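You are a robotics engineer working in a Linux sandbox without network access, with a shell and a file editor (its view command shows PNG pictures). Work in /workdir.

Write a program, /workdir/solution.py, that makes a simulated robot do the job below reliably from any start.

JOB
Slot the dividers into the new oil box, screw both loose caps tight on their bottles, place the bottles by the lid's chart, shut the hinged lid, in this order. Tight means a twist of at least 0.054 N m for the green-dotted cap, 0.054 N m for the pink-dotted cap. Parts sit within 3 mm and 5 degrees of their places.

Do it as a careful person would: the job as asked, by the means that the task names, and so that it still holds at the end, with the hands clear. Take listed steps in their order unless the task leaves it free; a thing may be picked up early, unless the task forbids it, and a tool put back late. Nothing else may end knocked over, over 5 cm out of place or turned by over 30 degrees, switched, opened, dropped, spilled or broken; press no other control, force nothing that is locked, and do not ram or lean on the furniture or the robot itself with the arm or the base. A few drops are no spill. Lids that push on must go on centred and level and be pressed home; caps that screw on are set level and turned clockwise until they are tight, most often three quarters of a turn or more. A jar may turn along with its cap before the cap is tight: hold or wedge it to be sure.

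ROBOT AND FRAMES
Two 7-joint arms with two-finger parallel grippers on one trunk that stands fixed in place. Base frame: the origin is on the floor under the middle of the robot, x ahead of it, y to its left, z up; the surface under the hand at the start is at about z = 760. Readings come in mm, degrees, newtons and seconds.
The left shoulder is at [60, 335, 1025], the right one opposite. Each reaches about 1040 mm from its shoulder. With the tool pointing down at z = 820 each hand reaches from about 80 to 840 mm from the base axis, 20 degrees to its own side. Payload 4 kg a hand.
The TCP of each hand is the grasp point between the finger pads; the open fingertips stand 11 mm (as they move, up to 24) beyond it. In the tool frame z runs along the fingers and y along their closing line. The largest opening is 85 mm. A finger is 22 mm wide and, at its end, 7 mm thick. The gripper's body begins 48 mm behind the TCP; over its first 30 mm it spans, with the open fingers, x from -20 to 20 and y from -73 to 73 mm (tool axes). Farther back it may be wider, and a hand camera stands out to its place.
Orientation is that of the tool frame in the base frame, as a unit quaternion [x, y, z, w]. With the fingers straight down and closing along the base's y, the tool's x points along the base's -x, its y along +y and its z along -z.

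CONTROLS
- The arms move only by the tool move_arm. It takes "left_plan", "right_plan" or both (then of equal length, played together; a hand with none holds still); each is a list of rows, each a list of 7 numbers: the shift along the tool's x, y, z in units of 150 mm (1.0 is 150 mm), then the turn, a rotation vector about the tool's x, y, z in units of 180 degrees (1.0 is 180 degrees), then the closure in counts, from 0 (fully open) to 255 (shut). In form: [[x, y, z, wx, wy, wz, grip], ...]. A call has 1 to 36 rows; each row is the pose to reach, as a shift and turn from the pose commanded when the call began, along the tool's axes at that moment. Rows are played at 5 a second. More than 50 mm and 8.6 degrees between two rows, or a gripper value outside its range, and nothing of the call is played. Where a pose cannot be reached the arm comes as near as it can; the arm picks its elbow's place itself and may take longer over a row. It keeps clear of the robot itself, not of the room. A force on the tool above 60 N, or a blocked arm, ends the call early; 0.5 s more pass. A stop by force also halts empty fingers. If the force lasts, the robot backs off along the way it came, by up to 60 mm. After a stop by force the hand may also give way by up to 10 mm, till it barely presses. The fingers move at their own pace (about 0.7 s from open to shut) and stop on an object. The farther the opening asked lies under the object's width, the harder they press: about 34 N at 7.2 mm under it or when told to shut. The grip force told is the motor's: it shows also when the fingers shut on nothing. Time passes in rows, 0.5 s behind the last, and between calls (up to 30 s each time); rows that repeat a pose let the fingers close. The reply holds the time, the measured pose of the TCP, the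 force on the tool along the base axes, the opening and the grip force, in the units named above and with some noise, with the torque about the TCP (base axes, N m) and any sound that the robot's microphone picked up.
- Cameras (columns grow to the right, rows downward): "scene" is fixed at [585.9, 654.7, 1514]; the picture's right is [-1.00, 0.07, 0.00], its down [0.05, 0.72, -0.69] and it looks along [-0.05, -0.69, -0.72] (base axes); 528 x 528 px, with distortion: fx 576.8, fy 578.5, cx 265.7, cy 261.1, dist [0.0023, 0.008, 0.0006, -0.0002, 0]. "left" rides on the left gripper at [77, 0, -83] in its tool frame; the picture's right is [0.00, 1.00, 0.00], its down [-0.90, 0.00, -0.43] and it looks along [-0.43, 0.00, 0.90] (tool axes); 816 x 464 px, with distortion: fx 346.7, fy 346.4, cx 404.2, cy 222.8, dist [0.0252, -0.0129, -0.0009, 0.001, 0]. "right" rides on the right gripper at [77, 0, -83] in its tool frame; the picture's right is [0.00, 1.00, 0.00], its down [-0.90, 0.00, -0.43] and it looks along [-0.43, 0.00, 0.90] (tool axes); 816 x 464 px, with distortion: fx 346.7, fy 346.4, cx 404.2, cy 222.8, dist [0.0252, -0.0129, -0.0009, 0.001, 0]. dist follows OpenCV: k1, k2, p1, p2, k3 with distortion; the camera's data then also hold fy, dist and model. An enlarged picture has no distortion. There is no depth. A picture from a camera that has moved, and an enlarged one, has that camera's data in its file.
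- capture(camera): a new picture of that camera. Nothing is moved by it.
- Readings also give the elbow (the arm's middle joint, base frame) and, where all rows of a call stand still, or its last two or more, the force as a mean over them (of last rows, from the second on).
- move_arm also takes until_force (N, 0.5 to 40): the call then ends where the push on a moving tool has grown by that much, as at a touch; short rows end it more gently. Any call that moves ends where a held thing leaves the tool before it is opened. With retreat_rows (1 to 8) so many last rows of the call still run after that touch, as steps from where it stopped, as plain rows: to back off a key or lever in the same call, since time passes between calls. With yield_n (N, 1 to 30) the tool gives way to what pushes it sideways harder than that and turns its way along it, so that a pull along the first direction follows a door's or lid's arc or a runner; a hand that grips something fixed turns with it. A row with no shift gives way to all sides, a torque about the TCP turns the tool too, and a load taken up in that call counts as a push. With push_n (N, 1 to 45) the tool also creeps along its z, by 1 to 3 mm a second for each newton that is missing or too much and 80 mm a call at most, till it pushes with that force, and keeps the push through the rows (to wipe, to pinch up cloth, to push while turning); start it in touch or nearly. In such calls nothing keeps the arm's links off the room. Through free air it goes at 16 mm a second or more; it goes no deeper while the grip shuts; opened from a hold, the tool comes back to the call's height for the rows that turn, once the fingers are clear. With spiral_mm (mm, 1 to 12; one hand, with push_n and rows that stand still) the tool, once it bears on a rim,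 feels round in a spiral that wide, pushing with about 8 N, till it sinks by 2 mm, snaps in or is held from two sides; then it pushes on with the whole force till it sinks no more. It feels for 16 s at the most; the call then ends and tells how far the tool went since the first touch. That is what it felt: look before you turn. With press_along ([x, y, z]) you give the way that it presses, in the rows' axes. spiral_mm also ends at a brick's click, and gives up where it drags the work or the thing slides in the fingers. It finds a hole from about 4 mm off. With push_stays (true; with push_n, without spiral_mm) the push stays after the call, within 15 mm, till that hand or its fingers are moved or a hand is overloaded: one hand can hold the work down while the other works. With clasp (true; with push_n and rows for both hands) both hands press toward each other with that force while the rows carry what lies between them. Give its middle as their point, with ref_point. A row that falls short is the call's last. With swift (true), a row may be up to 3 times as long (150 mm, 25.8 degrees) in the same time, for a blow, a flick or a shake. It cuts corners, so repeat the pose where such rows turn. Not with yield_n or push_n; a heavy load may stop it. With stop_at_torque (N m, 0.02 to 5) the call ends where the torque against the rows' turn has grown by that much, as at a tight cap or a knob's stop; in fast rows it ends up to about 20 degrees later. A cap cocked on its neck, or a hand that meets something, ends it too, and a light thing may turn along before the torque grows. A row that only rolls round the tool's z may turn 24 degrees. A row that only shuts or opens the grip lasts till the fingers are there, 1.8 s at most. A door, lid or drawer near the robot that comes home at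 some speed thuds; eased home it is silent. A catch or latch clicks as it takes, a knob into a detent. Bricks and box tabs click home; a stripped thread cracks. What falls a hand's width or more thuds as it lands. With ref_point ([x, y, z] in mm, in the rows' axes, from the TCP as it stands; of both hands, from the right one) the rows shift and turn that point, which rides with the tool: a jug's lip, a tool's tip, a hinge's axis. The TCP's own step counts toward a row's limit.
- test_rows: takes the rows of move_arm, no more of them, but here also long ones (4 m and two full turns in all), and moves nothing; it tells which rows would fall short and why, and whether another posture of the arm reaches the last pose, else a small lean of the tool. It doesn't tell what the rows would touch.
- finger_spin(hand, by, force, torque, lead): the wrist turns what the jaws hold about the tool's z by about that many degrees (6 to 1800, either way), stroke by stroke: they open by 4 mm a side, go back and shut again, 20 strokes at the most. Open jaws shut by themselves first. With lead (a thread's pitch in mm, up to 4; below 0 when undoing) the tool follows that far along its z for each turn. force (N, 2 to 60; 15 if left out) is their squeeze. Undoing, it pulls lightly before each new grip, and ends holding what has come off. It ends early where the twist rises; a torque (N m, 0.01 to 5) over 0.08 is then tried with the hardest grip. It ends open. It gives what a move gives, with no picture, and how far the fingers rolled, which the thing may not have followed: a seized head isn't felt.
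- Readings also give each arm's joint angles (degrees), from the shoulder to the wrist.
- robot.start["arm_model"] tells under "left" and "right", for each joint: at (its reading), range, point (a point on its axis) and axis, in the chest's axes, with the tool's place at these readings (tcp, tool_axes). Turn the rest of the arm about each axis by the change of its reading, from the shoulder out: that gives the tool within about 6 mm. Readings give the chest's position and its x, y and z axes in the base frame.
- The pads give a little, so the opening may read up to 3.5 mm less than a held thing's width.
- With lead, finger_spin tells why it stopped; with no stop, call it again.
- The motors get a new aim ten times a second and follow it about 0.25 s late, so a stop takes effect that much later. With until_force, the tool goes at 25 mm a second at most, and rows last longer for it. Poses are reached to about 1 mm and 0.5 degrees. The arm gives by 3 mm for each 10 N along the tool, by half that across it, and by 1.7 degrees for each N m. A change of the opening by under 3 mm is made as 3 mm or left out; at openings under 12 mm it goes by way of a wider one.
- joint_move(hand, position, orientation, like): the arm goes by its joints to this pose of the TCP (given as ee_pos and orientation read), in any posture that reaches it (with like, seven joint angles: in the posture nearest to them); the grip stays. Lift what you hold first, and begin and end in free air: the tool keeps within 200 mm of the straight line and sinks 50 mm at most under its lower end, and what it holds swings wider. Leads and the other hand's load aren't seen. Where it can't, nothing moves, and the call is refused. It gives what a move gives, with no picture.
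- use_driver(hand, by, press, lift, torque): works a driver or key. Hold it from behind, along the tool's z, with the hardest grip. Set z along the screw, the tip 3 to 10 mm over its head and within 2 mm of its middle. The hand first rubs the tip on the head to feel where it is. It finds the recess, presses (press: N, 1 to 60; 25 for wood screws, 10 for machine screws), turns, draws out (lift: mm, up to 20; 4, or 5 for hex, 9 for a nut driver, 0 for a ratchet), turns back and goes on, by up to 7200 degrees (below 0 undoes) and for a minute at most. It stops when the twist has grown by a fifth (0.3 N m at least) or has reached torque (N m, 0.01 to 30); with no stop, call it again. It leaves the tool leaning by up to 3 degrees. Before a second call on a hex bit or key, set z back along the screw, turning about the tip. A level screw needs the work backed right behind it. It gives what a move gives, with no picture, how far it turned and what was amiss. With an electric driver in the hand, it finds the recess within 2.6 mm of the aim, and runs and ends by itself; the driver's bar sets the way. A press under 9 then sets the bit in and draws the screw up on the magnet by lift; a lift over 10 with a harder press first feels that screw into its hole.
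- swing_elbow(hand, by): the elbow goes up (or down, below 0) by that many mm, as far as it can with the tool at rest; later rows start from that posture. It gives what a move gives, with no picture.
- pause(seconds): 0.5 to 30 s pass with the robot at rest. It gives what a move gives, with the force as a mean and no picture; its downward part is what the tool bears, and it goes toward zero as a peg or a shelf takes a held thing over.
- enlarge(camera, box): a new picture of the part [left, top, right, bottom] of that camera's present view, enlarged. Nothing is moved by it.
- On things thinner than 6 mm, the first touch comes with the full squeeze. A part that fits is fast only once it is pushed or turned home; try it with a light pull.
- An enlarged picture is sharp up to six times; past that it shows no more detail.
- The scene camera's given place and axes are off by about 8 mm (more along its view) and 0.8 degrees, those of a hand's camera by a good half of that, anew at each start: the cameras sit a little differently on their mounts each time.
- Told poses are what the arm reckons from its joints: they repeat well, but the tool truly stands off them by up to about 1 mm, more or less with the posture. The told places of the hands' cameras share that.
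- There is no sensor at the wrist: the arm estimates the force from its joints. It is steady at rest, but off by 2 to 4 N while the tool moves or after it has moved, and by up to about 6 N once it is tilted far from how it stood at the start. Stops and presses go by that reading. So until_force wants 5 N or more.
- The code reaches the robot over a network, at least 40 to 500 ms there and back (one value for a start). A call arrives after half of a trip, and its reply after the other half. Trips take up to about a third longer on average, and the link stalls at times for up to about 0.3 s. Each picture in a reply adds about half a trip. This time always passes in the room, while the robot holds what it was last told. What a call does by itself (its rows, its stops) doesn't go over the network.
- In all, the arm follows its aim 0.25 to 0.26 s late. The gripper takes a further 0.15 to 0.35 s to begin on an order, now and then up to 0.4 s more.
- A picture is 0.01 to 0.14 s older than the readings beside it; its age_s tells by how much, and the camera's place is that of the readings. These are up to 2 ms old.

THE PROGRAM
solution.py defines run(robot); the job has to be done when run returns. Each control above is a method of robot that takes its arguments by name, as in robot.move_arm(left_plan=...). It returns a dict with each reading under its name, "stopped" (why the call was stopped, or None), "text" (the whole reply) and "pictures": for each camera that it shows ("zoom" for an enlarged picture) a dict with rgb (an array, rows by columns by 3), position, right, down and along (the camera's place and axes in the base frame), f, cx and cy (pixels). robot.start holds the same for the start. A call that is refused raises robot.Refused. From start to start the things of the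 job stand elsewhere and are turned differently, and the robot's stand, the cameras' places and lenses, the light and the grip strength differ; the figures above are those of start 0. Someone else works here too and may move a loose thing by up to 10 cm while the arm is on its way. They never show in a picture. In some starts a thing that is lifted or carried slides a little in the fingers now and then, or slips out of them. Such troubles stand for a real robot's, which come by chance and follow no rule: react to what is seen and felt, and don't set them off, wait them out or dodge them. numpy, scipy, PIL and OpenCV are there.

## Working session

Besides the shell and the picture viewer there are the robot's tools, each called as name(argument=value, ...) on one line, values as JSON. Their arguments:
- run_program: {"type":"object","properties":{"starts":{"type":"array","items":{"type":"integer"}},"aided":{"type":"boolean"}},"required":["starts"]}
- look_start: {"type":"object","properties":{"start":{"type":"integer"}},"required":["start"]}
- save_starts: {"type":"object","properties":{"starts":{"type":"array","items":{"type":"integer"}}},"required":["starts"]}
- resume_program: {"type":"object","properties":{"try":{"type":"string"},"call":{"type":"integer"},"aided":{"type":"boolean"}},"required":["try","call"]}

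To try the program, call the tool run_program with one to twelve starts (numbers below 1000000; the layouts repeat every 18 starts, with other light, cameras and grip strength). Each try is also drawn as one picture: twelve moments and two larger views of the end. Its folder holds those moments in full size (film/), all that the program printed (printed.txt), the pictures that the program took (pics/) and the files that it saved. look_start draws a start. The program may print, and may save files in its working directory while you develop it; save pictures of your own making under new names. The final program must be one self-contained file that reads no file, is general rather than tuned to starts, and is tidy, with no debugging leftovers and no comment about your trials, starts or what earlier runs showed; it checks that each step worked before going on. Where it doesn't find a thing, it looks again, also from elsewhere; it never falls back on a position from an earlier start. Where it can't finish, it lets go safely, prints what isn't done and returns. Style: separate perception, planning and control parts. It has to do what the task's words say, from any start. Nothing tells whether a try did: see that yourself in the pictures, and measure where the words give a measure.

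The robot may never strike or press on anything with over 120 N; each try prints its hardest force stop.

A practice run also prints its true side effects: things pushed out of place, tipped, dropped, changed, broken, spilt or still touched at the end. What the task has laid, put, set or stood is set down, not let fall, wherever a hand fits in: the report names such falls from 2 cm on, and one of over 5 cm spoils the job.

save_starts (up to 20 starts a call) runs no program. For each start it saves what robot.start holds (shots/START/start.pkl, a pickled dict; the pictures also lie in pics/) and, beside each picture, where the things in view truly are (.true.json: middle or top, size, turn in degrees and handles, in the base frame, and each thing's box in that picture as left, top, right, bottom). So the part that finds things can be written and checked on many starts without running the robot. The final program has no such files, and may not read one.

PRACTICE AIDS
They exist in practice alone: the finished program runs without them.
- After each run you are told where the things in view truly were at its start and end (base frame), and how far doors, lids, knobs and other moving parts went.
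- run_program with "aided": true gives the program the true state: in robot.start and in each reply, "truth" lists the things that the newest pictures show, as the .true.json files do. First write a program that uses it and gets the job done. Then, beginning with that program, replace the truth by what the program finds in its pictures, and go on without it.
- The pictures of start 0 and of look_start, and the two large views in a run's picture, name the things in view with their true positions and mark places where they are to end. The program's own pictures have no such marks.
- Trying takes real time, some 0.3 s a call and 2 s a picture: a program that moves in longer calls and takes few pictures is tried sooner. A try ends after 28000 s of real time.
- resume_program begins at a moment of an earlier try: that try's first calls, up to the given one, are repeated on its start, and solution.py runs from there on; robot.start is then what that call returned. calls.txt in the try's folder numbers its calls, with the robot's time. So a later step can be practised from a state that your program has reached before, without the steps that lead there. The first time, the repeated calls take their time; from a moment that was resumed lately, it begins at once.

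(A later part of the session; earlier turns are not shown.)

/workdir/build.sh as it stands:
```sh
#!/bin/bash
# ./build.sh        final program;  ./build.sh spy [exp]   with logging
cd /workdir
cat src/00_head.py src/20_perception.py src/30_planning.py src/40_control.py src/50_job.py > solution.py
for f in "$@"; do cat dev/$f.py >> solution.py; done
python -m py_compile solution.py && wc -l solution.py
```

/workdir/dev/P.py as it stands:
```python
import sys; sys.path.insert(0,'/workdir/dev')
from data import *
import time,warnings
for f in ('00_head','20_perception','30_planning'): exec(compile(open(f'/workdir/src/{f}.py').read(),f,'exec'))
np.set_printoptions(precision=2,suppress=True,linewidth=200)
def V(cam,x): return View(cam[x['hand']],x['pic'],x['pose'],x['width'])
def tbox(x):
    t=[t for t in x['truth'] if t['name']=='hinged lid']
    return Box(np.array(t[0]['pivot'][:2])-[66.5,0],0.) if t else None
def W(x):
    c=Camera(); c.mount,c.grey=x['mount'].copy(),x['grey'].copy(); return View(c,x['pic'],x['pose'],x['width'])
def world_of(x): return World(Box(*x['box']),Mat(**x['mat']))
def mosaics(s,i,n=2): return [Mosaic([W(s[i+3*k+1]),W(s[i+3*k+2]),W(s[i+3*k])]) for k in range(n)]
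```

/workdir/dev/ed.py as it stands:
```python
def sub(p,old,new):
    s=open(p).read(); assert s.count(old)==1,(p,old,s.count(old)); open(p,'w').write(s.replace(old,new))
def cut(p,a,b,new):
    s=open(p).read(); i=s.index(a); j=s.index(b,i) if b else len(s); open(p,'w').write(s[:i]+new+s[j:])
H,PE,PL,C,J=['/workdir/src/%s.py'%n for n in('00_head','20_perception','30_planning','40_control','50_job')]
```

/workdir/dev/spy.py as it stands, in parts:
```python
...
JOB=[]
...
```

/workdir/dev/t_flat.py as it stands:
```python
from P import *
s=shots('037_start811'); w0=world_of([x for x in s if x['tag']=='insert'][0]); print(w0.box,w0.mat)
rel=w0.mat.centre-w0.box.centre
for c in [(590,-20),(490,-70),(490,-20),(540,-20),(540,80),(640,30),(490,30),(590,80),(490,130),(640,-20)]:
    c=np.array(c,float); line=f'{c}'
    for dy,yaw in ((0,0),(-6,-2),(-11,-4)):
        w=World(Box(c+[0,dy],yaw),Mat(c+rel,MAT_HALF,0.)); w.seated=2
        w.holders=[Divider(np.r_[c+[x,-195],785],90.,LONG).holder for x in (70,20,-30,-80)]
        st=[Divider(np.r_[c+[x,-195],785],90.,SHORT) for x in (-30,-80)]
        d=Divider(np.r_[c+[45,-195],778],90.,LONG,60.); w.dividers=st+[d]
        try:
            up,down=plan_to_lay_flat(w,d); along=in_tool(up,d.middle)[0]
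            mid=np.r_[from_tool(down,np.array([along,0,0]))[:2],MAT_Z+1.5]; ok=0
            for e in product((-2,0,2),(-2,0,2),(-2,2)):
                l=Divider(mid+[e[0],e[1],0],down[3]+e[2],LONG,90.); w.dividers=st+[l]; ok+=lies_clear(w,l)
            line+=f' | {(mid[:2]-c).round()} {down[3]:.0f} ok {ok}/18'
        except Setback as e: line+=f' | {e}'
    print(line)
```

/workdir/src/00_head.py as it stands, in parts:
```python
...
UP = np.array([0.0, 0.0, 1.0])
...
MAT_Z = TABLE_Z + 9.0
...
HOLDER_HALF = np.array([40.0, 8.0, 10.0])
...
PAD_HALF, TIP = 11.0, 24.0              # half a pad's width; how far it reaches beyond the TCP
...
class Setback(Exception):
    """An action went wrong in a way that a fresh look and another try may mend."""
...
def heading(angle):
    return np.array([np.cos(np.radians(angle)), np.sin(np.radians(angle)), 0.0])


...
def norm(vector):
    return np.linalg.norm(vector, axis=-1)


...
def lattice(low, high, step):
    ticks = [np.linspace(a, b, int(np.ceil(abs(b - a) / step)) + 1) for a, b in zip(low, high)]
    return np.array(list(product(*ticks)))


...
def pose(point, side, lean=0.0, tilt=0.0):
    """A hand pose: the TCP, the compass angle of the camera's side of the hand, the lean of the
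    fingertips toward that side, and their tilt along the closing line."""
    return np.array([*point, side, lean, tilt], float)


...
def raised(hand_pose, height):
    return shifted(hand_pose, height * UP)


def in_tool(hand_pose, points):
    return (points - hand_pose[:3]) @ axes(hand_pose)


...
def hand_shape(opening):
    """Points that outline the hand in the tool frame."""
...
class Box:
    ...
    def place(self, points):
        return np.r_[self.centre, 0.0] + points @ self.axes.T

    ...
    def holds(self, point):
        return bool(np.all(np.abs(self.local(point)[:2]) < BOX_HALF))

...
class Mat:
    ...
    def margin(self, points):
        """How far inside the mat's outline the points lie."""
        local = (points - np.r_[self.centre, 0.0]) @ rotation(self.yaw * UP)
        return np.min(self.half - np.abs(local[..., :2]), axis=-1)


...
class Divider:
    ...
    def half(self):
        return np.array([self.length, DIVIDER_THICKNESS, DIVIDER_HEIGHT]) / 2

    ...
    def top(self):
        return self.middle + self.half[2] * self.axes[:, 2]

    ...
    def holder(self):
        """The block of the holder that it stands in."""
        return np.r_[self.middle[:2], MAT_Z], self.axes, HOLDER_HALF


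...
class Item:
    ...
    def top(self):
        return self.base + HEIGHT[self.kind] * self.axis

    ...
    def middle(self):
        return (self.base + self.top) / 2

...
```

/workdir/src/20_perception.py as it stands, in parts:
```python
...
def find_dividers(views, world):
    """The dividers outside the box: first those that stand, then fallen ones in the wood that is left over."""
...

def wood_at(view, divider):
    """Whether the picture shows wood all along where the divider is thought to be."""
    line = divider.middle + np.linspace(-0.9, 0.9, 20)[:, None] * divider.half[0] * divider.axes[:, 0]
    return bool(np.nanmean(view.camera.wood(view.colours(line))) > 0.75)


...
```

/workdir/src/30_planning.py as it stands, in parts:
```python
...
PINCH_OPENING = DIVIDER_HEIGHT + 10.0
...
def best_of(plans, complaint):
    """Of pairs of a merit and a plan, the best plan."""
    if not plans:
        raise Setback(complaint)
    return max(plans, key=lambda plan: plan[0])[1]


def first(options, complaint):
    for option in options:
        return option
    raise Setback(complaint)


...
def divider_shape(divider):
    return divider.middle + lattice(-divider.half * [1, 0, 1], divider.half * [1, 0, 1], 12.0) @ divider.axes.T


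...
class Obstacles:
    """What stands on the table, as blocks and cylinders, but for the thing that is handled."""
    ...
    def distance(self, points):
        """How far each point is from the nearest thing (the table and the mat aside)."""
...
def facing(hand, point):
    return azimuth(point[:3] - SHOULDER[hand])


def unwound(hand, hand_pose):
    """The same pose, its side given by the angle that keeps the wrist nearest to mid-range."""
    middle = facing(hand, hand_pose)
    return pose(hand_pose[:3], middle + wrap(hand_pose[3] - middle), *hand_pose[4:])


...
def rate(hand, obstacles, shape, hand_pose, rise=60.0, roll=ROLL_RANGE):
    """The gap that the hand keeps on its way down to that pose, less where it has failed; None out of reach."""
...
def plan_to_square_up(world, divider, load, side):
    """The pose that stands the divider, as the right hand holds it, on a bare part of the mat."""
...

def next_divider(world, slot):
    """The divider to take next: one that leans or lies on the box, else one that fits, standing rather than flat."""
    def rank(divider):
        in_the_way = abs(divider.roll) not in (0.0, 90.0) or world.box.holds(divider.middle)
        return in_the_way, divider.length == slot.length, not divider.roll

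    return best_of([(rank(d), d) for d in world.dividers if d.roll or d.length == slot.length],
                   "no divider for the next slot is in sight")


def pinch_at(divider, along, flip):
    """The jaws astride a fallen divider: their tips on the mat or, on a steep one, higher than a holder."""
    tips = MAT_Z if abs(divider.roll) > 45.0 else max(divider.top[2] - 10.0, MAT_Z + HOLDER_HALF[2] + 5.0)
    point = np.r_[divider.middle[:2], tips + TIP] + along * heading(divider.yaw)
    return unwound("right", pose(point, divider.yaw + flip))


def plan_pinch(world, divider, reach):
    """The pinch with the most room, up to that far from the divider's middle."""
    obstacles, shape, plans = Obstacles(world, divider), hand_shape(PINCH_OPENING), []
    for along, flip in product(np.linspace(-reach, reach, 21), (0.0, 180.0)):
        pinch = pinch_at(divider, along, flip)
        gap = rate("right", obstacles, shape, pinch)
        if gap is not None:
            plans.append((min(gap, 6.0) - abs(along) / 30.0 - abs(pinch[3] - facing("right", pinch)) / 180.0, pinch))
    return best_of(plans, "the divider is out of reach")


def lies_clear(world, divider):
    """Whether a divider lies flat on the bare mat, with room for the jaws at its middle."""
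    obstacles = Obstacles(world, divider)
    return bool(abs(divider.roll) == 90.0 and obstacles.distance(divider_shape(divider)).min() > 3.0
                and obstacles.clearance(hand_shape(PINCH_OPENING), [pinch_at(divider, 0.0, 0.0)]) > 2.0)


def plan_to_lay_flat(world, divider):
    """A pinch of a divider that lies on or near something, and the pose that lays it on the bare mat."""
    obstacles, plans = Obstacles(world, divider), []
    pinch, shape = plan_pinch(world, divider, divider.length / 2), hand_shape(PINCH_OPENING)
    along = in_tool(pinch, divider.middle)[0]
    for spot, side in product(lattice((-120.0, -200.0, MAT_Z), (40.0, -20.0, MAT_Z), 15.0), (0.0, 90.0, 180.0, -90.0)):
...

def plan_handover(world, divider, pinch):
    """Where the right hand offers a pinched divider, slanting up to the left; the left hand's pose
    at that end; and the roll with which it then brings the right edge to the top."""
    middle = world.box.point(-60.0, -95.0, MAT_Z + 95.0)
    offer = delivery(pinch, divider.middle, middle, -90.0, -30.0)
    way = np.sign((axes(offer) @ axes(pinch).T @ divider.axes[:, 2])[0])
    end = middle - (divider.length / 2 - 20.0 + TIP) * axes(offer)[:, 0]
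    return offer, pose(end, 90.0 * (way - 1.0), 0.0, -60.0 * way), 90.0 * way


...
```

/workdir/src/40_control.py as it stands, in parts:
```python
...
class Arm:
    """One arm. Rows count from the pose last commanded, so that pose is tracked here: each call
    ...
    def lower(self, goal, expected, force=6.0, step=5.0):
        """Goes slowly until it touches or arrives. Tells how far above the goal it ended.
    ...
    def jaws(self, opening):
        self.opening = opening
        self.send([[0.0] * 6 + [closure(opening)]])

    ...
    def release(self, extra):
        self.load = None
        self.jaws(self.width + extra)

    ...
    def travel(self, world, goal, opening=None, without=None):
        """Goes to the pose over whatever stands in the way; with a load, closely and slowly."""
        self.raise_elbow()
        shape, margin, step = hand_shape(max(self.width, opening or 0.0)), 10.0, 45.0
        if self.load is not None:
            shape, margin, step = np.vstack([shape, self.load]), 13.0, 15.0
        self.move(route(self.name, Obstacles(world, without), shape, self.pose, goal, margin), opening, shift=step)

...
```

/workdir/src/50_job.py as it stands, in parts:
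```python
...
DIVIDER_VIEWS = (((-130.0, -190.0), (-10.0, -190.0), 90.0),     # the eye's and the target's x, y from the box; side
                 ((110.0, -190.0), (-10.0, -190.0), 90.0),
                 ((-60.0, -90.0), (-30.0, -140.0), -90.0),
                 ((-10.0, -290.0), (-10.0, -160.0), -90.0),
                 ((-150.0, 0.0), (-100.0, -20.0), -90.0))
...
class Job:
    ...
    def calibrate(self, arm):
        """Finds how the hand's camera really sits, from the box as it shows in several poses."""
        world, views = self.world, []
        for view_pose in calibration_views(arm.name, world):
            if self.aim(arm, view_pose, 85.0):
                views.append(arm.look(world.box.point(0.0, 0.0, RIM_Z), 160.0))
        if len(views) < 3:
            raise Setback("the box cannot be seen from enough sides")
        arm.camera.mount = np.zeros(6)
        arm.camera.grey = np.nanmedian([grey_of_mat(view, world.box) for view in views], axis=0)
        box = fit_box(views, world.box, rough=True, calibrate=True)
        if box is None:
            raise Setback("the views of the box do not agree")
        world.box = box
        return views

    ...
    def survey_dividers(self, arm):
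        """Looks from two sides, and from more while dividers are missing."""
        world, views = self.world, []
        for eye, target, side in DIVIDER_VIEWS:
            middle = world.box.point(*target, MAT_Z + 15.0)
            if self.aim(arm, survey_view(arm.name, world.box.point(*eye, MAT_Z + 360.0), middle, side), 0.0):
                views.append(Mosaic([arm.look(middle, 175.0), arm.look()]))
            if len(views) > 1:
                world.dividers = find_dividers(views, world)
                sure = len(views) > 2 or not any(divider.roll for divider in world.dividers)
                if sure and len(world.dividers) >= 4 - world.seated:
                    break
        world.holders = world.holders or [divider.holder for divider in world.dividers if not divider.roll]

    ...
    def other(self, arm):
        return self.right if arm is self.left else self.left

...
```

```bash
cd /workdir/dev; cat > /tmp/e.py <<'E'
from ed import *
cut(PL,'def next_divider(world, slot):','def plan_handover','''def next_divider(world, slot):
    """The divider to take next: one that leans or lies on the box, else one that fits, the handiest first."""
    def rank(divider):
        in_the_way = divider.roll % 90.0 != 0.0 or world.box.holds(divider.middle)
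        return in_the_way, divider.length == slot.length, not divider.roll, lies_clear(world, divider)

    return best_of([(rank(d), d) for d in world.dividers if d.roll or d.length == slot.length],
                   "no divider for the next slot is in sight")


def pinch_at(divider, along, flip):
    """The jaws astride a fallen divider: their tips on the mat or, on a steep one, higher than a holder."""
    rise = abs(divider.top[2] - divider.middle[2])
    tips = MAT_Z if rise < 11.0 else max(divider.middle[2] + rise - 10.0, MAT_Z + HOLDER_HALF[2] + 5.0)
    point = np.r_[divider.middle[:2], tips + TIP] + along * heading(divider.yaw)
    return unwound("right", pose(point, divider.yaw + flip))


def plan_pinch(world, divider, reach):
    """The pinch with the most room, up to that far from the divider's middle."""
    obstacles, shape, plans = Obstacles(world, divider), hand_shape(PINCH_OPENING), []
    for along, flip in product(np.linspace(-reach, reach, 21), (0.0, 180.0)):
        pinch = pinch_at(divider, along, flip)
        gap = rate("right", obstacles, shape, pinch)
        if gap is not None:
            plans.append((min(gap, 6.0) - abs(along) / 30.0 - abs(pinch[3] - facing("right", pinch)) / 180.0, pinch))
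    return best_of(plans, "the divider is out of reach")


def lies_clear(world, divider):
    """Whether a divider lies flat on the bare mat, with room for the jaws at its middle."""
    obstacles, shape = Obstacles(world, divider), hand_shape(PINCH_OPENING)
    return bool(abs(divider.roll) == 90.0 and obstacles.distance(divider_shape(divider)).min() > 2.0
                and any((rate("right", obstacles, shape, pinch_at(divider, 0.0, flip)) or 0.0) > 2.0
                        for flip in (0.0, 180.0)))


def plan_to_lay_flat(world, divider):
    """A pinch of a divider that lies on or near something, and the pose that lays it on the bare mat."""
    obstacles, plans = Obstacles(world, divider), []
    pinch, shape = plan_pinch(world, divider, divider.length / 2), hand_shape(PINCH_OPENING)
    along = in_tool(pinch, divider.middle)[0]
    for spot, side in product(lattice((-130.0, -200.0, MAT_Z), (40.0, -60.0, MAT_Z), 6.0), (0.0, 90.0, 180.0, -90.0)):
        laid = Divider(world.box.place(spot) + divider.half[1] * UP, world.box.yaw + side, divider.length, 90.0)
        room = min(obstacles.distance(divider_shape(laid)).min(), world.mat.margin(divider_shape(laid)).min() + 3.0)
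        if room > 5.0:
            down = pinch_at(laid, -along, 0.0)
            room = min(room, *(rate("right", obstacles, shape, p) or 0.0 for p in (down, pinch_at(laid, 0.0, 0.0))))
            plans.append((room - norm(down[:3] - pinch[:3]) / 300.0 - abs(down[3] - pinch[3]) / 180.0, down))
    return pinch, best_of(plans, "no free place for the divider")


''')
sub(PE,'''def wood_at(view, divider):''','''def doubt_strays(dividers, before):
    """A divider that has not stood in that place all along is taken to be upside down."""
    for divider in dividers:
        if not divider.roll and all(other.roll or norm(other.middle - divider.middle) > 8.0 for other in before):
            divider.roll = 180.0


def wood_at(view, divider):''')
sub(J,'''        world, views = self.world, []
        for eye, target, side in DIVIDER_VIEWS:''','''        world, before, views = self.world, self.world.dividers, []
        for eye, target, side in DIVIDER_VIEWS:''')
sub(J,'''                world.dividers = find_dividers(views, world)
''','''                world.dividers = find_dividers(views, world)
                if world.holders:
                    doubt_strays(world.dividers, before)
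''')
E
PYTHONPATH=.:$PYTHONPATH python /tmp/e.py; time python t_flat.py; cat exp.py; cat spy.py | head -70
```

```text
Box(centre=array([491.17, -69.57]), yaw=np.float64(-0.07522920684643461)) Mat(centre=array([475.48, -69.66]), half=array([129., 277.]), yaw=np.float64(-0.056099125746429696))
[590. -20.] | [-124.  -60.] 90 ok 18/18 | [-123. -143.] 88 ok 16/18 | [-122. -139.] 86 ok 18/18
[490. -70.] | [-124.  -60.] 90 ok 18/18 | [-123. -143.] 88 ok 16/18 | [-122. -139.] 86 ok 18/18
[490. -20.] | [-124.  -60.] 90 ok 18/18 | [-123. -143.] 88 ok 16/18 | [-122. -139.] 86 ok 18/18
[540. -20.] | [-124.  -60.] 90 ok 18/18 | [-123. -143.] 88 ok 16/18 | [-122. -139.] 86 ok 18/18
[540.  80.] | [-124.  -60.] 90 ok 18/18 | [-123. -143.] 88 ok 16/18 | [-122. -139.] 86 ok 18/18
[640.  30.] | [-124.  -60.] 90 ok 18/18 | [-123. -143.] 88 ok 16/18 | [-122. -139.] 86 ok 18/18
[490.  30.] | [-124.  -60.] 90 ok 18/18 | [-123. -143.] 88 ok 16/18 | [-122. -139.] 86 ok 18/18
[590.  80.] | [-124.  -60.] 90 ok 18/18 | [-123. -143.] 88 ok 16/18 | [-122. -139.] 86 ok 18/18
[490. 130.] | [-124.  -60.] 90 ok 18/18 | [-123. -143.] 88 ok 16/18 | [-122. -139.] 86 ok 18/18
[640. -20.] | [-124.  -60.] 90 ok 18/18 | [-123. -143.] 88 ok 16/18 | [-122. -139.] 86 ok 18/18

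DROP=dict(p=dict(divider=0.,cap=.25,bottle=.17),left=None,rng=None,n=0,most=3)
_pick=Job.pick_up
def pick_up(self,arm,grasp,shape,*widths,**k):
    kind='divider' if arm is self.right else 'cap' if np.ptp(shape,axis=0).max()<35 else 'bottle'
    if DROP['rng'] is None: DROP['rng']=np.random.default_rng(int(abs(self.robot.start['right_ee_pos'][0]*10))+2)
    DROP['left']=None
    if DROP['rng'].random()<DROP['p'][kind] and DROP['n']<DROP['most']: DROP['next']=DROP['rng'].uniform(25,135)
    else: DROP['next']=None
    return _pick(self,arm,grasp,shape,*widths,**k)
Job.pick_up=pick_up
_grasp=Arm.grasp
def grasp(self,*a):
    _grasp(self,*a); DROP['left']=DROP.get('next'); DROP['path']=DROP.pop('next',None); DROP['arm']=self
Arm.grasp=grasp
_play=Arm.play
def play(self,poses,openings,**o):
    if self.load is None or DROP['left'] is None or DROP['arm'] is not self or o: return _play(self,poses,openings,**o)
    s=np.cumsum([norm((b-a)[:3]) for a,b in zip([self.pose,*poses],poses)])
    if s[-1]<DROP['left']: DROP['left']-=s[-1]; return _play(self,poses,openings)
    k=int(np.searchsorted(s,DROP['left'])); poses=list(poses[:k+3]); DROP['left']=None; DROP['n']+=1
    before={t['name']:t for t in self.robot.truth}; self.load=None; wd=self.width
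    _play(self,poses,[0. if i<k else wd+9. for i in range(len(poses))]); self.robot.pause(seconds=1.); self.jaws(0.)
    b=JOB[0].world.box.centre
    print('## drop %.0f'%DROP['path'],[(t['name'][:9],(np.array(t['centre'])-[*b,769]).round().tolist(),t['tilt']) for t in self.robot.truth if 'tilt' in t and t['name'] in before and 'divider' not in t['name'] and norm(np.array(t['centre'])-before[t['name']]['centre'])>4])
    raise Setback('slipped (on purpose)')
Arm.play=play


import pickle, sys, time, traceback
class Spy:
    def __init__(s,robot):
        s.r=robot; s.start=robot.start; s.Refused=robot.Refused; s.truth=robot.start.get('truth'); s.prev=None; s.shots=[]; s.t=0; s.n=0
    def __getattr__(s,name):
        f=getattr(s.r,name)
        def call(**kw):
            s.n+=1; r=f(**kw)
            if r.get('truth'): s.truth=r['truth']
            h='left' if 'left_plan' in kw or kw.get('hand')=='left' else 'right'
            extra=[l for l in r['text'].split('\n') if not l.startswith(('left','right','time_s','chest'))]
            opts={k:v for k,v in kw.items() if 'plan' not in k}
            if name=='pause': s.t=r['time_s']; return r
            if name=='test_rows': print('  test',h,r['text'][:200])
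            elif h+'_ee_pos' in r:
                s.t=r['time_s']
                e=Rotation.from_quat(r[h+'_orientation']).as_euler('ZYX',degrees=True)
                print(' ',h[0],s.n,name[:4],len(kw.get(h+'_plan',[])),opts or '',r[h+'_ee_pos'],'%.0f %.0f %.0f'%(e[0],-e[1],wrap(e[2]-180)),'F',r[h+'_force'],'w',r[h+'_gripper_width'],round(r[h+'_finger_force']),'J',np.round(r[h+'_joint angles']).astype(int).tolist(),'t',r['time_s'],extra or '')
            if s.truth and h+'_ee_pos' in r and name!='test_rows':
                wd=r[h+'_gripper_width']; Rm=Rotation.from_quat(r[h+'_orientation']).as_matrix(); pp=np.array(r[h+'_ee_pos'])
                if 1<wd<27 and r[h+'_finger_force']>10:
                    c=[t for t in s.truth if 'yaw' in t and (('divider' in t['name'])==(wd<5))]
                    t=min(c,key=lambda t:norm(np.array(t['centre'])-pp-Rm[:,2]*(27 if wd<5 else 30))) if c else None
                    if t: print('      H'+'ELD',h[0],t['name'],((np.array(t['centre'])-pp)@Rm).round(1).tolist(),'tilt',t['tilt'])
            if s.truth:
                now={}
                for t in s.truth:
                    k=t['name']
                    while k in now: k+='+'
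                    now[k]=(t['centre'],t.get('yaw',t.get('now')),t.get('tilt'))
                if s.prev:
                        p=s.prev.get(k)
                        if p is None or norm(np.array(v[0])-p[0])>1.5 or abs(wrap(v[1]-p[1]))>3 or abs((v[2] or 0)-(p[2] or 0))>1.5:
                            print('      TRUE',k,*v); s.prev[k]=v
                else: s.prev=now
            return r
        return call
def _fmt(x):
    if isinstance(x,Item): return '%s#%s%s%s'%(x.kind,x.number,x.base.round(1).tolist(),'' if x.upright else ' ax%.0f'%azimuth(x.axis) if x.lying else ' INV' if x.overturned else ' ax%.0f tilt%.0f'%(azimuth(x.axis),x.tilt))
    if isinstance(x,Divider): return 'div%.0f%s@%.1f r%.0f'%(x.length,x.middle.round(1).tolist(),x.yaw,x.roll)
    if isinstance(x,Box): return 'box%s@%.2f'%(x.centre.round(1).tolist(),x.yaw)
    if isinstance(x,Mat): return 'mat%s%s@%.1f'%(x.centre.round(1).tolist(),x.half.round(1).tolist(),x.yaw)
    if isinstance(x,Arm): return x.name
    if isinstance(x,(list,tuple)): return '['+' '.join(map(_fmt,x))+']'
    if isinstance(x,(float,np.ndarray)): return str(np.round(np.asarray(x,float),2).tolist())
    return '' if isinstance(x,(View,Mosaic,World)) else str(x)[:40]
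_look=Arm.look
def look(self,target=None,half=None):
    v=_look(self,target,half); p=dict(v.picture); p['rgb']=cv2.imencode('.png',p['rgb'])[1]
    fs=[f.name for f in traceback.extract_stack() if f.name not in('<listcomp>','look','w')]
    spy=self.robot; spy.shots.append(dict(tag=fs[-1],hand=self.name,pic=p,truth=spy.truth,pose=self.measured(),width=self.width,target=target,t=spy.t,mount=self.camera.mount.copy(),grey=self.camera.grey.copy(),box=JOB[0].world.box and (JOB[0].world.box.centre,JOB[0].world.box.yaw),mat=JOB[0].world.mat and vars(JOB[0].world.mat)))
    print('  shot',len(spy.shots)-1,fs[-1]); return v
Arm.look=look
def _trace_method(cls,name,before=True,after=None):
    f=getattr(cls,name)
    def w(self,*a,**k):
        if before: print('==',name,*map(_fmt,a))
        r=f(self,*a,**k)
        if after: print('=>',name,after(self,a,r))
        return r
    setattr(cls,name,w)
for _n in ('insert','square_up','relocate','screw_on','tighten','stand_up','move_fallen','run_down','set_aside','put_in_cell','swing_lid','let_go','turn_over','lay_flat','turn_on_edge'):
    if hasattr(Job,_n): _trace_method(Job,_n)
_trace_method(Job,'calibrate',False,lambda s,a,r:_fmt([a[0],len(r),a[0].camera.mount,a[0].camera.grey,s.world.box]))
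_trace_method(Job,'tell_ends',False,lambda s,a,r:_fmt([r,a[1]]))
_trace_method(Job,'look_closely',False,lambda s,a,r:_fmt(a[1]))
_trace_method(Job,'off_centre',False,lambda s,a,r:_fmt([(b.base-s.world.box.cell(b.number))[:2].round(1) for b in sorted(a[1],key=lambda b:b.number)]))
real	2m10.549s
user	2m9.546s
sys	0m0.192s
```

```bash
cd /workdir; cat > dev/exp_div.py <<'E'

DROP=dict(left=None,rng=None,n=0,most=2,stood=False)
_pick=Job.pick_up
def pick_up(self,arm,grasp,shape,*widths,**k):
    if DROP['rng'] is None: DROP['rng']=np.random.default_rng(int(abs(self.robot.start['right_ee_pos'][0]*10))+5)
    DROP['left']=None
    DROP['next']=DROP['rng'].uniform(12,150) if DROP['rng'].random()<.4 and DROP['n']<DROP['most'] else None
    return _pick(self,arm,grasp,shape,*widths,**k)
Job.pick_up=pick_up
_grasp=Arm.grasp
def grasp(self,*a):
    _grasp(self,*a); DROP['left']=DROP.get('next'); DROP['path']=DROP.pop('next',None); DROP['arm']=self
Arm.grasp=grasp
_play=Arm.play
def play(self,poses,openings,**o):
    if self.load is None or DROP['left'] is None or DROP['arm'] is not self or o: return _play(self,poses,openings,**o)
    s=np.cumsum([norm((b-a)[:3]) for a,b in zip([self.pose,*poses],poses)])
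    if s[-1]<DROP['left']: DROP['left']-=s[-1]; return _play(self,poses,openings)
    k=int(np.searchsorted(s,DROP['left'])); poses=list(poses[:k+3]); DROP['left']=None; DROP['n']+=1
    self.load=None; wd=self.width
    _play(self,poses,[0. if i<k else wd+9. for i in range(len(poses))]); self.robot.pause(seconds=1.); self.jaws(0.)
    b=JOB[0].world.box.centre
    print('## drop %.0f'%DROP['path'],[(t['name'][:1],(np.array(t['centre'])-[*b,769]).round().tolist(),t['tilt']) for t in self.robot.truth if 'divider' in t['name'] and abs(t['centre'][2]-785)>1.5 and abs(t['centre'][2]-790)>.6])
    raise Setback('slipped (on purpose)')
Arm.play=play
_insert=Job.insert
def insert(self,divider):
    if not DROP['stood'] and DROP['rng'].random()<.3:
        DROP['stood']=True; DROP['left']=None; arm=self.right
        down=plan_to_square_up(self.world,divider,arm.load,arm.pose[3]); arm.travel(self.world,raised(down,25.),without=divider)
        arm.lower(raised(down,-6.),20.); arm.release(12.); arm.rise(40.); print('## stood'); raise Setback('stood (on purpose)')
    _insert(self,divider)
Job.insert=insert
def cap_bottles(self): raise KeyboardInterrupt
_work=Job.work_at
def work_at(self,step):
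    if step==self.cap_bottles: raise Unfinished
    _work(self,step)
Job.work_at=work_at
E
./build.sh spy exp_div; tail -22 dev/spy.py
```

```text
2621 solution.py
for _n in ('locate_box','fit_box','find_mat','read_chart','find_dividers','fit_divider','end_offset','find_stray_bottle'): _trace_fn(_n)
_trace_fn('find_items',lambda a,r:len(r))
_trace_fn('name_items',lambda a,r:_fmt(sorted(a[0],key=lambda i:(i.kind,i.number or 0))))
def _tb(name):
    f=getattr(Job,name)
    def w(self):
        try: return f(self)
        except (Setback,self.robot.Refused): raise
        except Exception: traceback.print_exc(file=sys.stdout); raise
    setattr(Job,name,w)
for _n in ('get_ready','slot_dividers','cap_bottles','place_bottles','shut_lid'): _tb(_n)
JOB=[]
_init=Job.__init__
def _new(self,robot): _init(self,robot); JOB.append(self)
Job.__init__=_new
_run=run
def run(robot):
    spy=Spy(robot); t=time.process_time()
    try: (globals().get('experiment') or _run)(spy)
    except Exception: traceback.print_exc(file=sys.stdout)
    pickle.dump(spy.shots,open('shots.pkl','wb'))
    print(' '*3100); print('END t',spy.t,'cpu %.0f'%(time.process_time()-t))
```

run_program(starts=[820,821,822,823,824,825,826,827,828,829], aided=true)

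```text
start 820: the program ran to its end; ended at 800 s after 443 calls; force stops 0; side effects: none; picture: runs/038_start820/film.png
truly, at the start (base frame, mm): long divider middle [610.0, -215.0, 785.0], turned -90.0 degrees; short divider middle [510.0, -215.0, 785.0], turned -90.0 degrees; long divider middle [560.0, -215.0, 785.0], turned -90.0 degrees; short divider middle [460.0, -215.0, 785.0], turned -90.0 degrees; patchouli oil bottle middle [550.0, 163.0, 799.0], turned -115.0 degrees; lime oil bottle middle [480.0, 83.0, 797.0], turned 58.0 degrees; clove oil bottle middle [610.0, 105.0, 799.0], turned -91.0 degrees; jasmine oil bottle middle [582.0, 322.0, 790.0], turned 66.0 degrees; chamomile oil bottle middle [586.0, 228.0, 799.0], turned -107.0 degrees; rose oil bottle middle [490.0, 159.0, 797.0], turned -80.0 degrees; pepper oil bottle middle [550.0, 101.0, 799.0], turned -93.0 degrees; mandarin oil bottle middle [511.0, 279.0, 790.0], turned -2.0 degrees; juniper oil bottle middle [610.0, 159.0, 799.0], turned -69.0 degrees; green-dotted cap middle [382.0, 84.0, 769.0], turned 171.0 degrees; pink-dotted cap middle [378.0, 150.0, 769.0], turned 38.0 degrees; hinged lid middle [653.0, -20.0, 868.0], turned to 108.0 degrees (shut 0.0, open 108.0)
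truly, at the end (base frame, mm): long divider middle [440.0, -75.0, 785.0], turned 90.0 degrees; short divider middle [510.0, -215.0, 785.0], turned -90.0 degrees; long divider middle [540.0, -1.0, 790.0], turned 0.0 degrees; short divider middle [460.0, -215.0, 785.0], turned -90.0 degrees; patchouli oil bottle middle [550.0, 163.0, 799.0], turned -115.0 degrees; lime oil bottle middle [480.0, 83.0, 797.0], turned 58.0 degrees; clove oil bottle middle [610.0, 105.0, 799.0], turned -91.0 degrees; jasmine oil bottle middle [582.0, 322.0, 790.0], turned 66.0 degrees; chamomile oil bottle middle [586.0, 228.0, 799.0], turned -107.0 degrees; rose oil bottle middle [490.0, 159.0, 797.0], turned -80.0 degrees; pepper oil bottle middle [550.0, 101.0, 799.0], turned -93.0 degrees; mandarin oil bottle middle [511.0, 279.0, 790.0], turned -2.0 degrees; juniper oil bottle middle [610.0, 159.0, 799.0], turned -69.0 degrees; green-dotted cap middle [382.0, 84.0, 769.0], turned 171.0 degrees; pink-dotted cap middle [378.0, 150.0, 769.0], turned 38.0 degrees; hinged lid middle [653.0, -20.0, 868.0], turned to 108.0 degrees (shut 0.0, open 108.0)
truly, parts that move: hinged lid turns from 0 (shut) to 108 (open) degrees: 108 at the start, 108 to 108 on the way, 108 at the end
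                                                                                                                                                                                                                                                                                                                                                                                                                                                                                                                                                                                                                                                                                                                                                                                                                                                                                                                                                                                                                                                                                                                                                                                                                                                                                                                                                                                                                                                                                                                                                                                                                                                                                                                                                                                                                                                                                                                                                                                                                                                                                                                                                                                                                                                                                                                                                                                                                                                                                                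                                                                               
END t 799.8 cpu 139

start 821: the program ran to its end; ended at 659 s after 377 calls; force stops 0; side effects: none; picture: runs/038_start821/film.png
truly, at the start (base frame, mm): long divider middle [610.0, -215.0, 785.0], turned -90.0 degrees; short divider middle [510.0, -215.0, 785.0], turned -90.0 degrees; long divider middle [560.0, -215.0, 785.0], turned -90.0 degrees; short divider middle [460.0, -215.0, 785.0], turned -90.0 degrees; patchouli oil bottle middle [550.0, 163.0, 799.0], turned -115.0 degrees; lime oil bottle middle [501.0, 78.0, 797.0], turned 79.0 degrees; clove oil bottle middle [610.0, 105.0, 799.0], turned -91.0 degrees; jasmine oil bottle middle [634.0, 221.0, 799.0], turned -17.0 degrees; chamomile oil bottle middle [557.0, 251.0, 799.0], turned 176.0 degrees; rose oil bottle middle [490.0, 159.0, 797.0], turned -80.0 degrees; pepper oil bottle middle [550.0, 101.0, 799.0], turned -93.0 degrees; mandarin oil bottle middle [516.0, 247.0, 799.0], turned -108.0 degrees; juniper oil bottle middle [632.0, 164.0, 799.0], turned 41.0 degrees; green-dotted cap middle [445.0, 71.0, 778.0], turned -36.0 degrees; pink-dotted cap middle [406.0, 160.0, 778.0], turned 167.0 degrees; hinged lid middle [653.0, -20.0, 868.0], turned to 108.0 degrees (shut 0.0, open 108.0)
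truly, at the end (base frame, mm): long divider middle [540.0, -39.0, 790.0], turned 180.0 degrees; short divider middle [560.0, -21.0, 790.0], turned -90.0 degrees; long divider middle [540.0, -2.0, 790.0], turned 0.0 degrees; short divider middle [520.0, -21.0, 790.0], turned -90.0 degrees; patchouli oil bottle middle [550.0, 163.0, 799.0], turned -115.0 degrees; lime oil bottle middle [501.0, 78.0, 797.0], turned 79.0 degrees; clove oil bottle middle [610.0, 105.0, 799.0], turned -91.0 degrees; jasmine oil bottle middle [634.0, 221.0, 799.0], turned -17.0 degrees; chamomile oil bottle middle [557.0, 251.0, 799.0], turned 176.0 degrees; rose oil bottle middle [490.0, 159.0, 797.0], turned -80.0 degrees; pepper oil bottle middle [550.0, 101.0, 799.0], turned -93.0 degrees; mandarin oil bottle middle [516.0, 247.0, 799.0], turned -108.0 degrees; juniper oil bottle middle [632.0, 164.0, 799.0], turned 41.0 degrees; green-dotted cap middle [445.0, 71.0, 778.0], turned -36.0 degrees; pink-dotted cap middle [406.0, 160.0, 778.0], turned 167.0 degrees; hinged lid middle [653.0, -21.0, 868.0], turned to 108.0 degrees (shut 0.0, open 108.0)
truly, parts that move: hinged lid turns from 0 (shut) to 108 (open) degrees: 108 at the start, 108 to 108 on the way, 108 at the end
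                                                                                                                                                                                                                                                                                                                                                                                                                                                                                                                                                                                                                                                                                                                                                                                                                                                                                                                                                                                                                                                                                                                                                                                                                                                                                                                                                                                                                                                                                                                                                                                                                                                                                                                                                                                                                                                                                                                                                                                                                                                                                                                                                                                                                                                                                                                                                                                                                                                                                                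                                                                                
END t 659.1 cpu 61

start 822: the program ran to its end; ended at 904 s after 448 calls; force stops 0; side effects: none; picture: runs/038_start822/film.png
truly, at the start (base frame, mm): long divider middle [710.0, -215.0, 785.0], turned -90.0 degrees; short divider middle [610.0, -215.0, 785.0], turned -90.0 degrees; long divider middle [660.0, -215.0, 785.0], turned -90.0 degrees; short divider middle [560.0, -215.0, 785.0], turned -90.0 degrees; patchouli oil bottle middle [650.0, 163.0, 799.0], turned -115.0 degrees; lime oil bottle middle [590.0, 105.0, 797.0], turned -78.0 degrees; clove oil bottle middle [710.0, 105.0, 799.0], turned -91.0 degrees; jasmine oil bottle middle [710.0, 221.0, 799.0], turned -104.0 degrees; chamomile oil bottle middle [650.0, 217.0, 799.0], turned -67.0 degrees; rose oil bottle middle [590.0, 159.0, 797.0], turned -80.0 degrees; pepper oil bottle middle [661.0, 113.0, 799.0], turned -138.0 degrees; mandarin oil bottle middle [590.0, 221.0, 799.0], turned -106.0 degrees; juniper oil bottle middle [710.0, 159.0, 799.0], turned -69.0 degrees; green-dotted cap middle [478.0, 18.0, 769.0], turned 174.0 degrees; pink-dotted cap middle [501.0, 159.0, 778.0], turned -179.0 degrees; hinged lid middle [753.0, -20.0, 868.0], turned to 108.0 degrees (shut 0.0, open 108.0)
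truly, at the end (base frame, mm): long divider middle [490.0, -109.0, 768.0], turned -90.0 degrees; short divider middle [610.0, -215.0, 785.0], turned -90.0 degrees; long divider middle [640.0, -2.0, 790.0], turned 0.0 degrees; short divider middle [560.0, -215.0, 785.0], turned -90.0 degrees; patchouli oil bottle middle [650.0, 163.0, 799.0], turned -115.0 degrees; lime oil bottle middle [590.0, 105.0, 797.0], turned -78.0 degrees; clove oil bottle middle [710.0, 105.0, 799.0], turned -91.0 degrees; jasmine oil bottle middle [710.0, 221.0, 799.0], turned -104.0 degrees; chamomile oil bottle middle [650.0, 217.0, 799.0], turned -67.0 degrees; rose oil bottle middle [590.0, 159.0, 797.0], turned -80.0 degrees; pepper oil bottle middle [661.0, 113.0, 799.0], turned -138.0 degrees; mandarin oil bottle middle [590.0, 221.0, 799.0], turned -106.0 degrees; juniper oil bottle middle [710.0, 159.0, 799.0], turned -69.0 degrees; green-dotted cap middle [478.0, 18.0, 769.0], turned 174.0 degrees; pink-dotted cap middle [501.0, 159.0, 778.0], turned -179.0 degrees; hinged lid middle [753.0, -20.0, 868.0], turned to 108.0 degrees (shut 0.0, open 108.0)
truly, parts that move: hinged lid turns from 0 (shut) to 108 (open) degrees: 108 at the start, 108 to 108 on the way, 108 at the end
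                                                                                                                                                                                                                                                                                                                                                                                                                                                                                                                                                                                                                                                                                                                                                                                                                                                                                                                                                                                                                                                                                                                                                                                                                                                                                                                                                                                                                                                                                                                                                                                                                                                                                                                                                                                                                                                                                                                                                                                                                                                                                                                                                                                                                                                                                                                                                                                                                                                                                                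                                                                               
END t 904.3 cpu 155

start 823: the program ran to its end; ended at 881 s after 469 calls; force stops 0; side effects: none; picture: runs/038_start823/film.png
truly, at the start (base frame, mm): long divider middle [660.0, -215.0, 785.0], turned -90.0 degrees; short divider middle [560.0, -215.0, 785.0], turned -90.0 degrees; long divider middle [610.0, -215.0, 785.0], turned -90.0 degrees; short divider middle [510.0, -215.0, 785.0], turned -90.0 degrees; patchouli oil bottle middle [607.0, 139.0, 799.0], turned -15.0 degrees; lime oil bottle middle [485.0, 31.0, 797.0], turned -56.0 degrees; clove oil bottle middle [660.0, 105.0, 799.0], turned -91.0 degrees; jasmine oil bottle middle [647.0, 222.0, 799.0], turned -171.0 degrees; chamomile oil bottle middle [600.0, 217.0, 799.0], turned -67.0 degrees; rose oil bottle middle [469.0, 128.0, 797.0], turned -46.0 degrees; pepper oil bottle middle [612.0, 76.0, 799.0], turned 131.0 degrees; mandarin oil bottle middle [514.0, 219.0, 799.0], turned -161.0 degrees; juniper oil bottle middle [660.0, 159.0, 799.0], turned -69.0 degrees; green-dotted cap middle [435.0, 34.0, 769.0], turned 133.0 degrees; pink-dotted cap middle [449.0, 186.0, 778.0], turned -140.0 degrees; hinged lid middle [703.0, -20.0, 868.0], turned to 108.0 degrees (shut 0.0, open 108.0)
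truly, at the end (base frame, mm): long divider middle [591.0, 0.0, 790.0], turned 0.0 degrees; short divider middle [611.0, -18.0, 790.0], turned -90.0 degrees; long divider middle [591.0, -37.0, 790.0], turned 180.0 degrees; short divider middle [571.0, -18.0, 790.0], turned -90.0 degrees; patchouli oil bottle middle [607.0, 139.0, 799.0], turned -15.0 degrees; lime oil bottle middle [485.0, 31.0, 797.0], turned -56.0 degrees; clove oil bottle middle [660.0, 105.0, 799.0], turned -91.0 degrees; jasmine oil bottle middle [647.0, 222.0, 799.0], turned -171.0 degrees; chamomile oil bottle middle [600.0, 217.0, 799.0], turned -67.0 degrees; rose oil bottle middle [469.0, 128.0, 797.0], turned -46.0 degrees; pepper oil bottle middle [612.0, 76.0, 799.0], turned 131.0 degrees; mandarin oil bottle middle [514.0, 219.0, 799.0], turned -161.0 degrees; juniper oil bottle middle [660.0, 159.0, 799.0], turned -69.0 degrees; green-dotted cap middle [435.0, 34.0, 769.0], turned 133.0 degrees; pink-dotted cap middle [449.0, 186.0, 778.0], turned -140.0 degrees; hinged lid middle [704.0, -19.0, 868.0], turned to 108.0 degrees (shut 0.0, open 108.0)
truly, parts that move: hinged lid turns from 0 (shut) to 108 (open) degrees: 108 at the start, 108 to 108 on the way, 108 at the end
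                                                                                                                                                                                                                                                                                                                                                                                                                                                                                                                                                                                                                                                                                                                                                                                                                                                                                                                                                                                                                                                                                                                                                                                                                                                                                                                                                                                                                                                                                                                                                                                                                                                                                                                                                                                                                                                                                                                                                                                                                                                                                                                                                                                                                                                                                                                                                                                                                                                                                                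                                                                                
END t 881.2 cpu 96

start 824: the program ran to its end; ended at 695 s after 379 calls; force stops 0; side effects: none; picture: runs/038_start824/film.png
truly, at the start (base frame, mm): long divider middle [710.0, -165.0, 785.0], turned -90.0 degrees; short divider middle [610.0, -165.0, 785.0], turned -90.0 degrees; long divider middle [660.0, -165.0, 785.0], turned -90.0 degrees; short divider middle [560.0, -165.0, 785.0], turned -90.0 degrees; patchouli oil bottle middle [650.0, 213.0, 799.0], turned -115.0 degrees; lime oil bottle middle [576.0, 131.0, 797.0], turned 20.0 degrees; clove oil bottle middle [710.0, 155.0, 799.0], turned -91.0 degrees; jasmine oil bottle middle [672.0, 347.0, 773.0], turned 0.0 degrees; chamomile oil bottle middle [650.0, 267.0, 799.0], turned -67.0 degrees; rose oil bottle middle [590.0, 209.0, 797.0], turned -80.0 degrees; pepper oil bottle middle [667.0, 141.0, 799.0], turned -120.0 degrees; mandarin oil bottle middle [590.0, 271.0, 799.0], turned -106.0 degrees; juniper oil bottle middle [710.0, 209.0, 799.0], turned -69.0 degrees; green-dotted cap middle [496.0, 99.0, 778.0], turned 149.0 degrees; pink-dotted cap middle [533.0, 209.0, 778.0], turned -90.0 degrees; hinged lid middle [753.0, 30.0, 868.0], turned to 108.0 degrees (shut 0.0, open 108.0)
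truly, at the end (base frame, mm): long divider middle [640.0, 11.0, 790.0], turned 0.0 degrees; short divider middle [659.0, 29.0, 790.0], turned -90.0 degrees; long divider middle [639.0, 48.0, 790.0], turned 0.0 degrees; short divider middle [620.0, 30.0, 790.0], turned -90.0 degrees; patchouli oil bottle middle [650.0, 213.0, 799.0], turned -115.0 degrees; lime oil bottle middle [576.0, 131.0, 797.0], turned 20.0 degrees; clove oil bottle middle [710.0, 155.0, 799.0], turned -91.0 degrees; jasmine oil bottle middle [672.0, 347.0, 773.0], turned 0.0 degrees; chamomile oil bottle middle [650.0, 267.0, 799.0], turned -67.0 degrees; rose oil bottle middle [590.0, 209.0, 797.0], turned -80.0 degrees; pepper oil bottle middle [667.0, 141.0, 799.0], turned -121.0 degrees; mandarin oil bottle middle [590.0, 271.0, 799.0], turned -106.0 degrees; juniper oil bottle middle [710.0, 209.0, 799.0], turned -69.0 degrees; green-dotted cap middle [495.0, 99.0, 778.0], turned 149.0 degrees; pink-dotted cap middle [533.0, 209.0, 778.0], turned -90.0 degrees; hinged lid middle [752.0, 29.0, 868.0], turned to 108.0 degrees (shut 0.0, open 108.0)
truly, parts that move: hinged lid turns from 0 (shut) to 108 (open) degrees: 108 at the start, 108 to 108 on the way, 108 at the end
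                                                                                                                                                                                                                                                                                                                                                                                                                                                                                                                                                                                                                                                                                                                                                                                                                                                                                                                                                                                                                                                                                                                                                                                                                                                                                                                                                                                                                                                                                                                                                                                                                                                                                                                                                                                                                                                                                                                                                                                                                                                                                                                                                                                                                                                                                                                                                                                                                                                                                                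                                                                                
END t 694.6 cpu 69

start 825: the program ran to its end; ended at 942 s after 550 calls; force stops 0; side effects: none; picture: runs/038_start825/film.png
truly, at the start (base frame, mm): long divider middle [610.0, -215.0, 785.0], turned -90.0 degrees; short divider middle [510.0, -215.0, 785.0], turned -90.0 degrees; long divider middle [560.0, -215.0, 785.0], turned -90.0 degrees; short divider middle [460.0, -215.0, 785.0], turned -90.0 degrees; patchouli oil bottle middle [550.0, 163.0, 799.0], turned -115.0 degrees; lime oil bottle middle [490.0, 105.0, 797.0], turned -78.0 degrees; clove oil bottle middle [609.0, 85.0, 799.0], turned -1.0 degrees; jasmine oil bottle middle [607.0, 297.0, 790.0], turned -179.0 degrees; chamomile oil bottle middle [556.0, 304.0, 790.0], turned 178.0 degrees; rose oil bottle middle [490.0, 159.0, 797.0], turned -80.0 degrees; pepper oil bottle middle [550.0, 101.0, 799.0], turned -93.0 degrees; mandarin oil bottle middle [449.0, 227.0, 799.0], turned -150.0 degrees; juniper oil bottle middle [617.0, 179.0, 799.0], turned 21.0 degrees; green-dotted cap middle [375.0, 88.0, 770.0], turned 80.0 degrees; pink-dotted cap middle [433.0, 159.0, 778.0], turned -90.0 degrees; hinged lid middle [653.0, -20.0, 868.0], turned to 108.0 degrees (shut 0.0, open 108.0)
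truly, at the end (base frame, mm): long divider middle [540.0, -39.0, 790.0], turned 0.0 degrees; short divider middle [560.0, -20.0, 790.0], turned -90.0 degrees; long divider middle [540.0, -2.0, 790.0], turned 0.0 degrees; short divider middle [520.0, -20.0, 790.0], turned -90.0 degrees; patchouli oil bottle middle [550.0, 163.0, 799.0], turned -115.0 degrees; lime oil bottle middle [490.0, 105.0, 797.0], turned -78.0 degrees; clove oil bottle middle [609.0, 85.0, 799.0], turned -1.0 degrees; jasmine oil bottle middle [607.0, 297.0, 790.0], turned -179.0 degrees; chamomile oil bottle middle [556.0, 304.0, 790.0], turned 178.0 degrees; rose oil bottle middle [490.0, 159.0, 797.0], turned -80.0 degrees; pepper oil bottle middle [550.0, 101.0, 799.0], turned -93.0 degrees; mandarin oil bottle middle [449.0, 227.0, 799.0], turned -150.0 degrees; juniper oil bottle middle [617.0, 179.0, 799.0], turned 21.0 degrees; green-dotted cap middle [375.0, 88.0, 770.0], turned 80.0 degrees; pink-dotted cap middle [433.0, 159.0, 778.0], turned -90.0 degrees; hinged lid middle [652.0, -20.0, 868.0], turned to 108.0 degrees (shut 0.0, open 108.0)
truly, parts that move: hinged lid turns from 0 (shut) to 108 (open) degrees: 108 at the start, 108 to 108 on the way, 108 at the end
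                                                                                                                                                                                                                                                                                                                                                                                                                                                                                                                                                                                                                                                                                                                                                                                                                                                                                                                                                                                                                                                                                                                                                                                                                                                                                                                                                                                                                                                                                                                                                                                                                                                                                                                                                                                                                                                                                                                                                                                                                                                                                                                                                                                                                                                                                                                                                                                                                                                                                                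                                                                               
END t 942.2 cpu 132

start 826: the program ran to its end; ended at 773 s after 435 calls; force stops 0; side effects: none; picture: runs/038_start826/film.png
truly, at the start (base frame, mm): long divider middle [610.0, -215.0, 785.0], turned -90.0 degrees; short divider middle [510.0, -215.0, 785.0], turned -90.0 degrees; long divider middle [560.0, -215.0, 785.0], turned -90.0 degrees; short divider middle [460.0, -215.0, 785.0], turned -90.0 degrees; patchouli oil bottle middle [553.0, 145.0, 799.0], turned 27.0 degrees; lime oil bottle middle [454.0, 101.0, 797.0], turned 180.0 degrees; clove oil bottle middle [610.0, 105.0, 799.0], turned -91.0 degrees; jasmine oil bottle middle [637.0, 337.0, 790.0], turned -25.0 degrees; chamomile oil bottle middle [587.0, 302.0, 790.0], turned -52.0 degrees; rose oil bottle middle [490.0, 159.0, 797.0], turned -80.0 degrees; pepper oil bottle middle [550.0, 101.0, 799.0], turned -93.0 degrees; mandarin oil bottle middle [469.0, 216.0, 799.0], turned 93.0 degrees; juniper oil bottle middle [610.0, 159.0, 799.0], turned -69.0 degrees; green-dotted cap middle [415.0, 78.0, 778.0], turned -42.0 degrees; pink-dotted cap middle [424.0, 184.0, 778.0], turned 54.0 degrees; hinged lid middle [653.0, -20.0, 868.0], turned to 108.0 degrees (shut 0.0, open 108.0)
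truly, at the end (base frame, mm): long divider middle [540.0, -2.0, 790.0], turned 0.0 degrees; short divider middle [560.0, -21.0, 790.0], turned -90.0 degrees; long divider middle [539.0, -39.0, 790.0], turned 0.0 degrees; short divider middle [389.0, -121.0, 768.0], turned -90.0 degrees; patchouli oil bottle middle [553.0, 145.0, 799.0], turned 27.0 degrees; lime oil bottle middle [454.0, 101.0, 797.0], turned 180.0 degrees; clove oil bottle middle [610.0, 105.0, 799.0], turned -91.0 degrees; jasmine oil bottle middle [637.0, 337.0, 790.0], turned -25.0 degrees; chamomile oil bottle middle [587.0, 302.0, 790.0], turned -52.0 degrees; rose oil bottle middle [490.0, 159.0, 797.0], turned -80.0 degrees; pepper oil bottle middle [550.0, 101.0, 799.0], turned -93.0 degrees; mandarin oil bottle middle [469.0, 216.0, 799.0], turned 93.0 degrees; juniper oil bottle middle [610.0, 159.0, 799.0], turned -69.0 degrees; green-dotted cap middle [415.0, 78.0, 778.0], turned -42.0 degrees; pink-dotted cap middle [424.0, 184.0, 778.0], turned 54.0 degrees; hinged lid middle [652.0, -20.0, 868.0], turned to 108.0 degrees (shut 0.0, open 108.0)
truly, parts that move: hinged lid turns from 0 (shut) to 108 (open) degrees: 108 at the start, 108 to 108 on the way, 108 at the end
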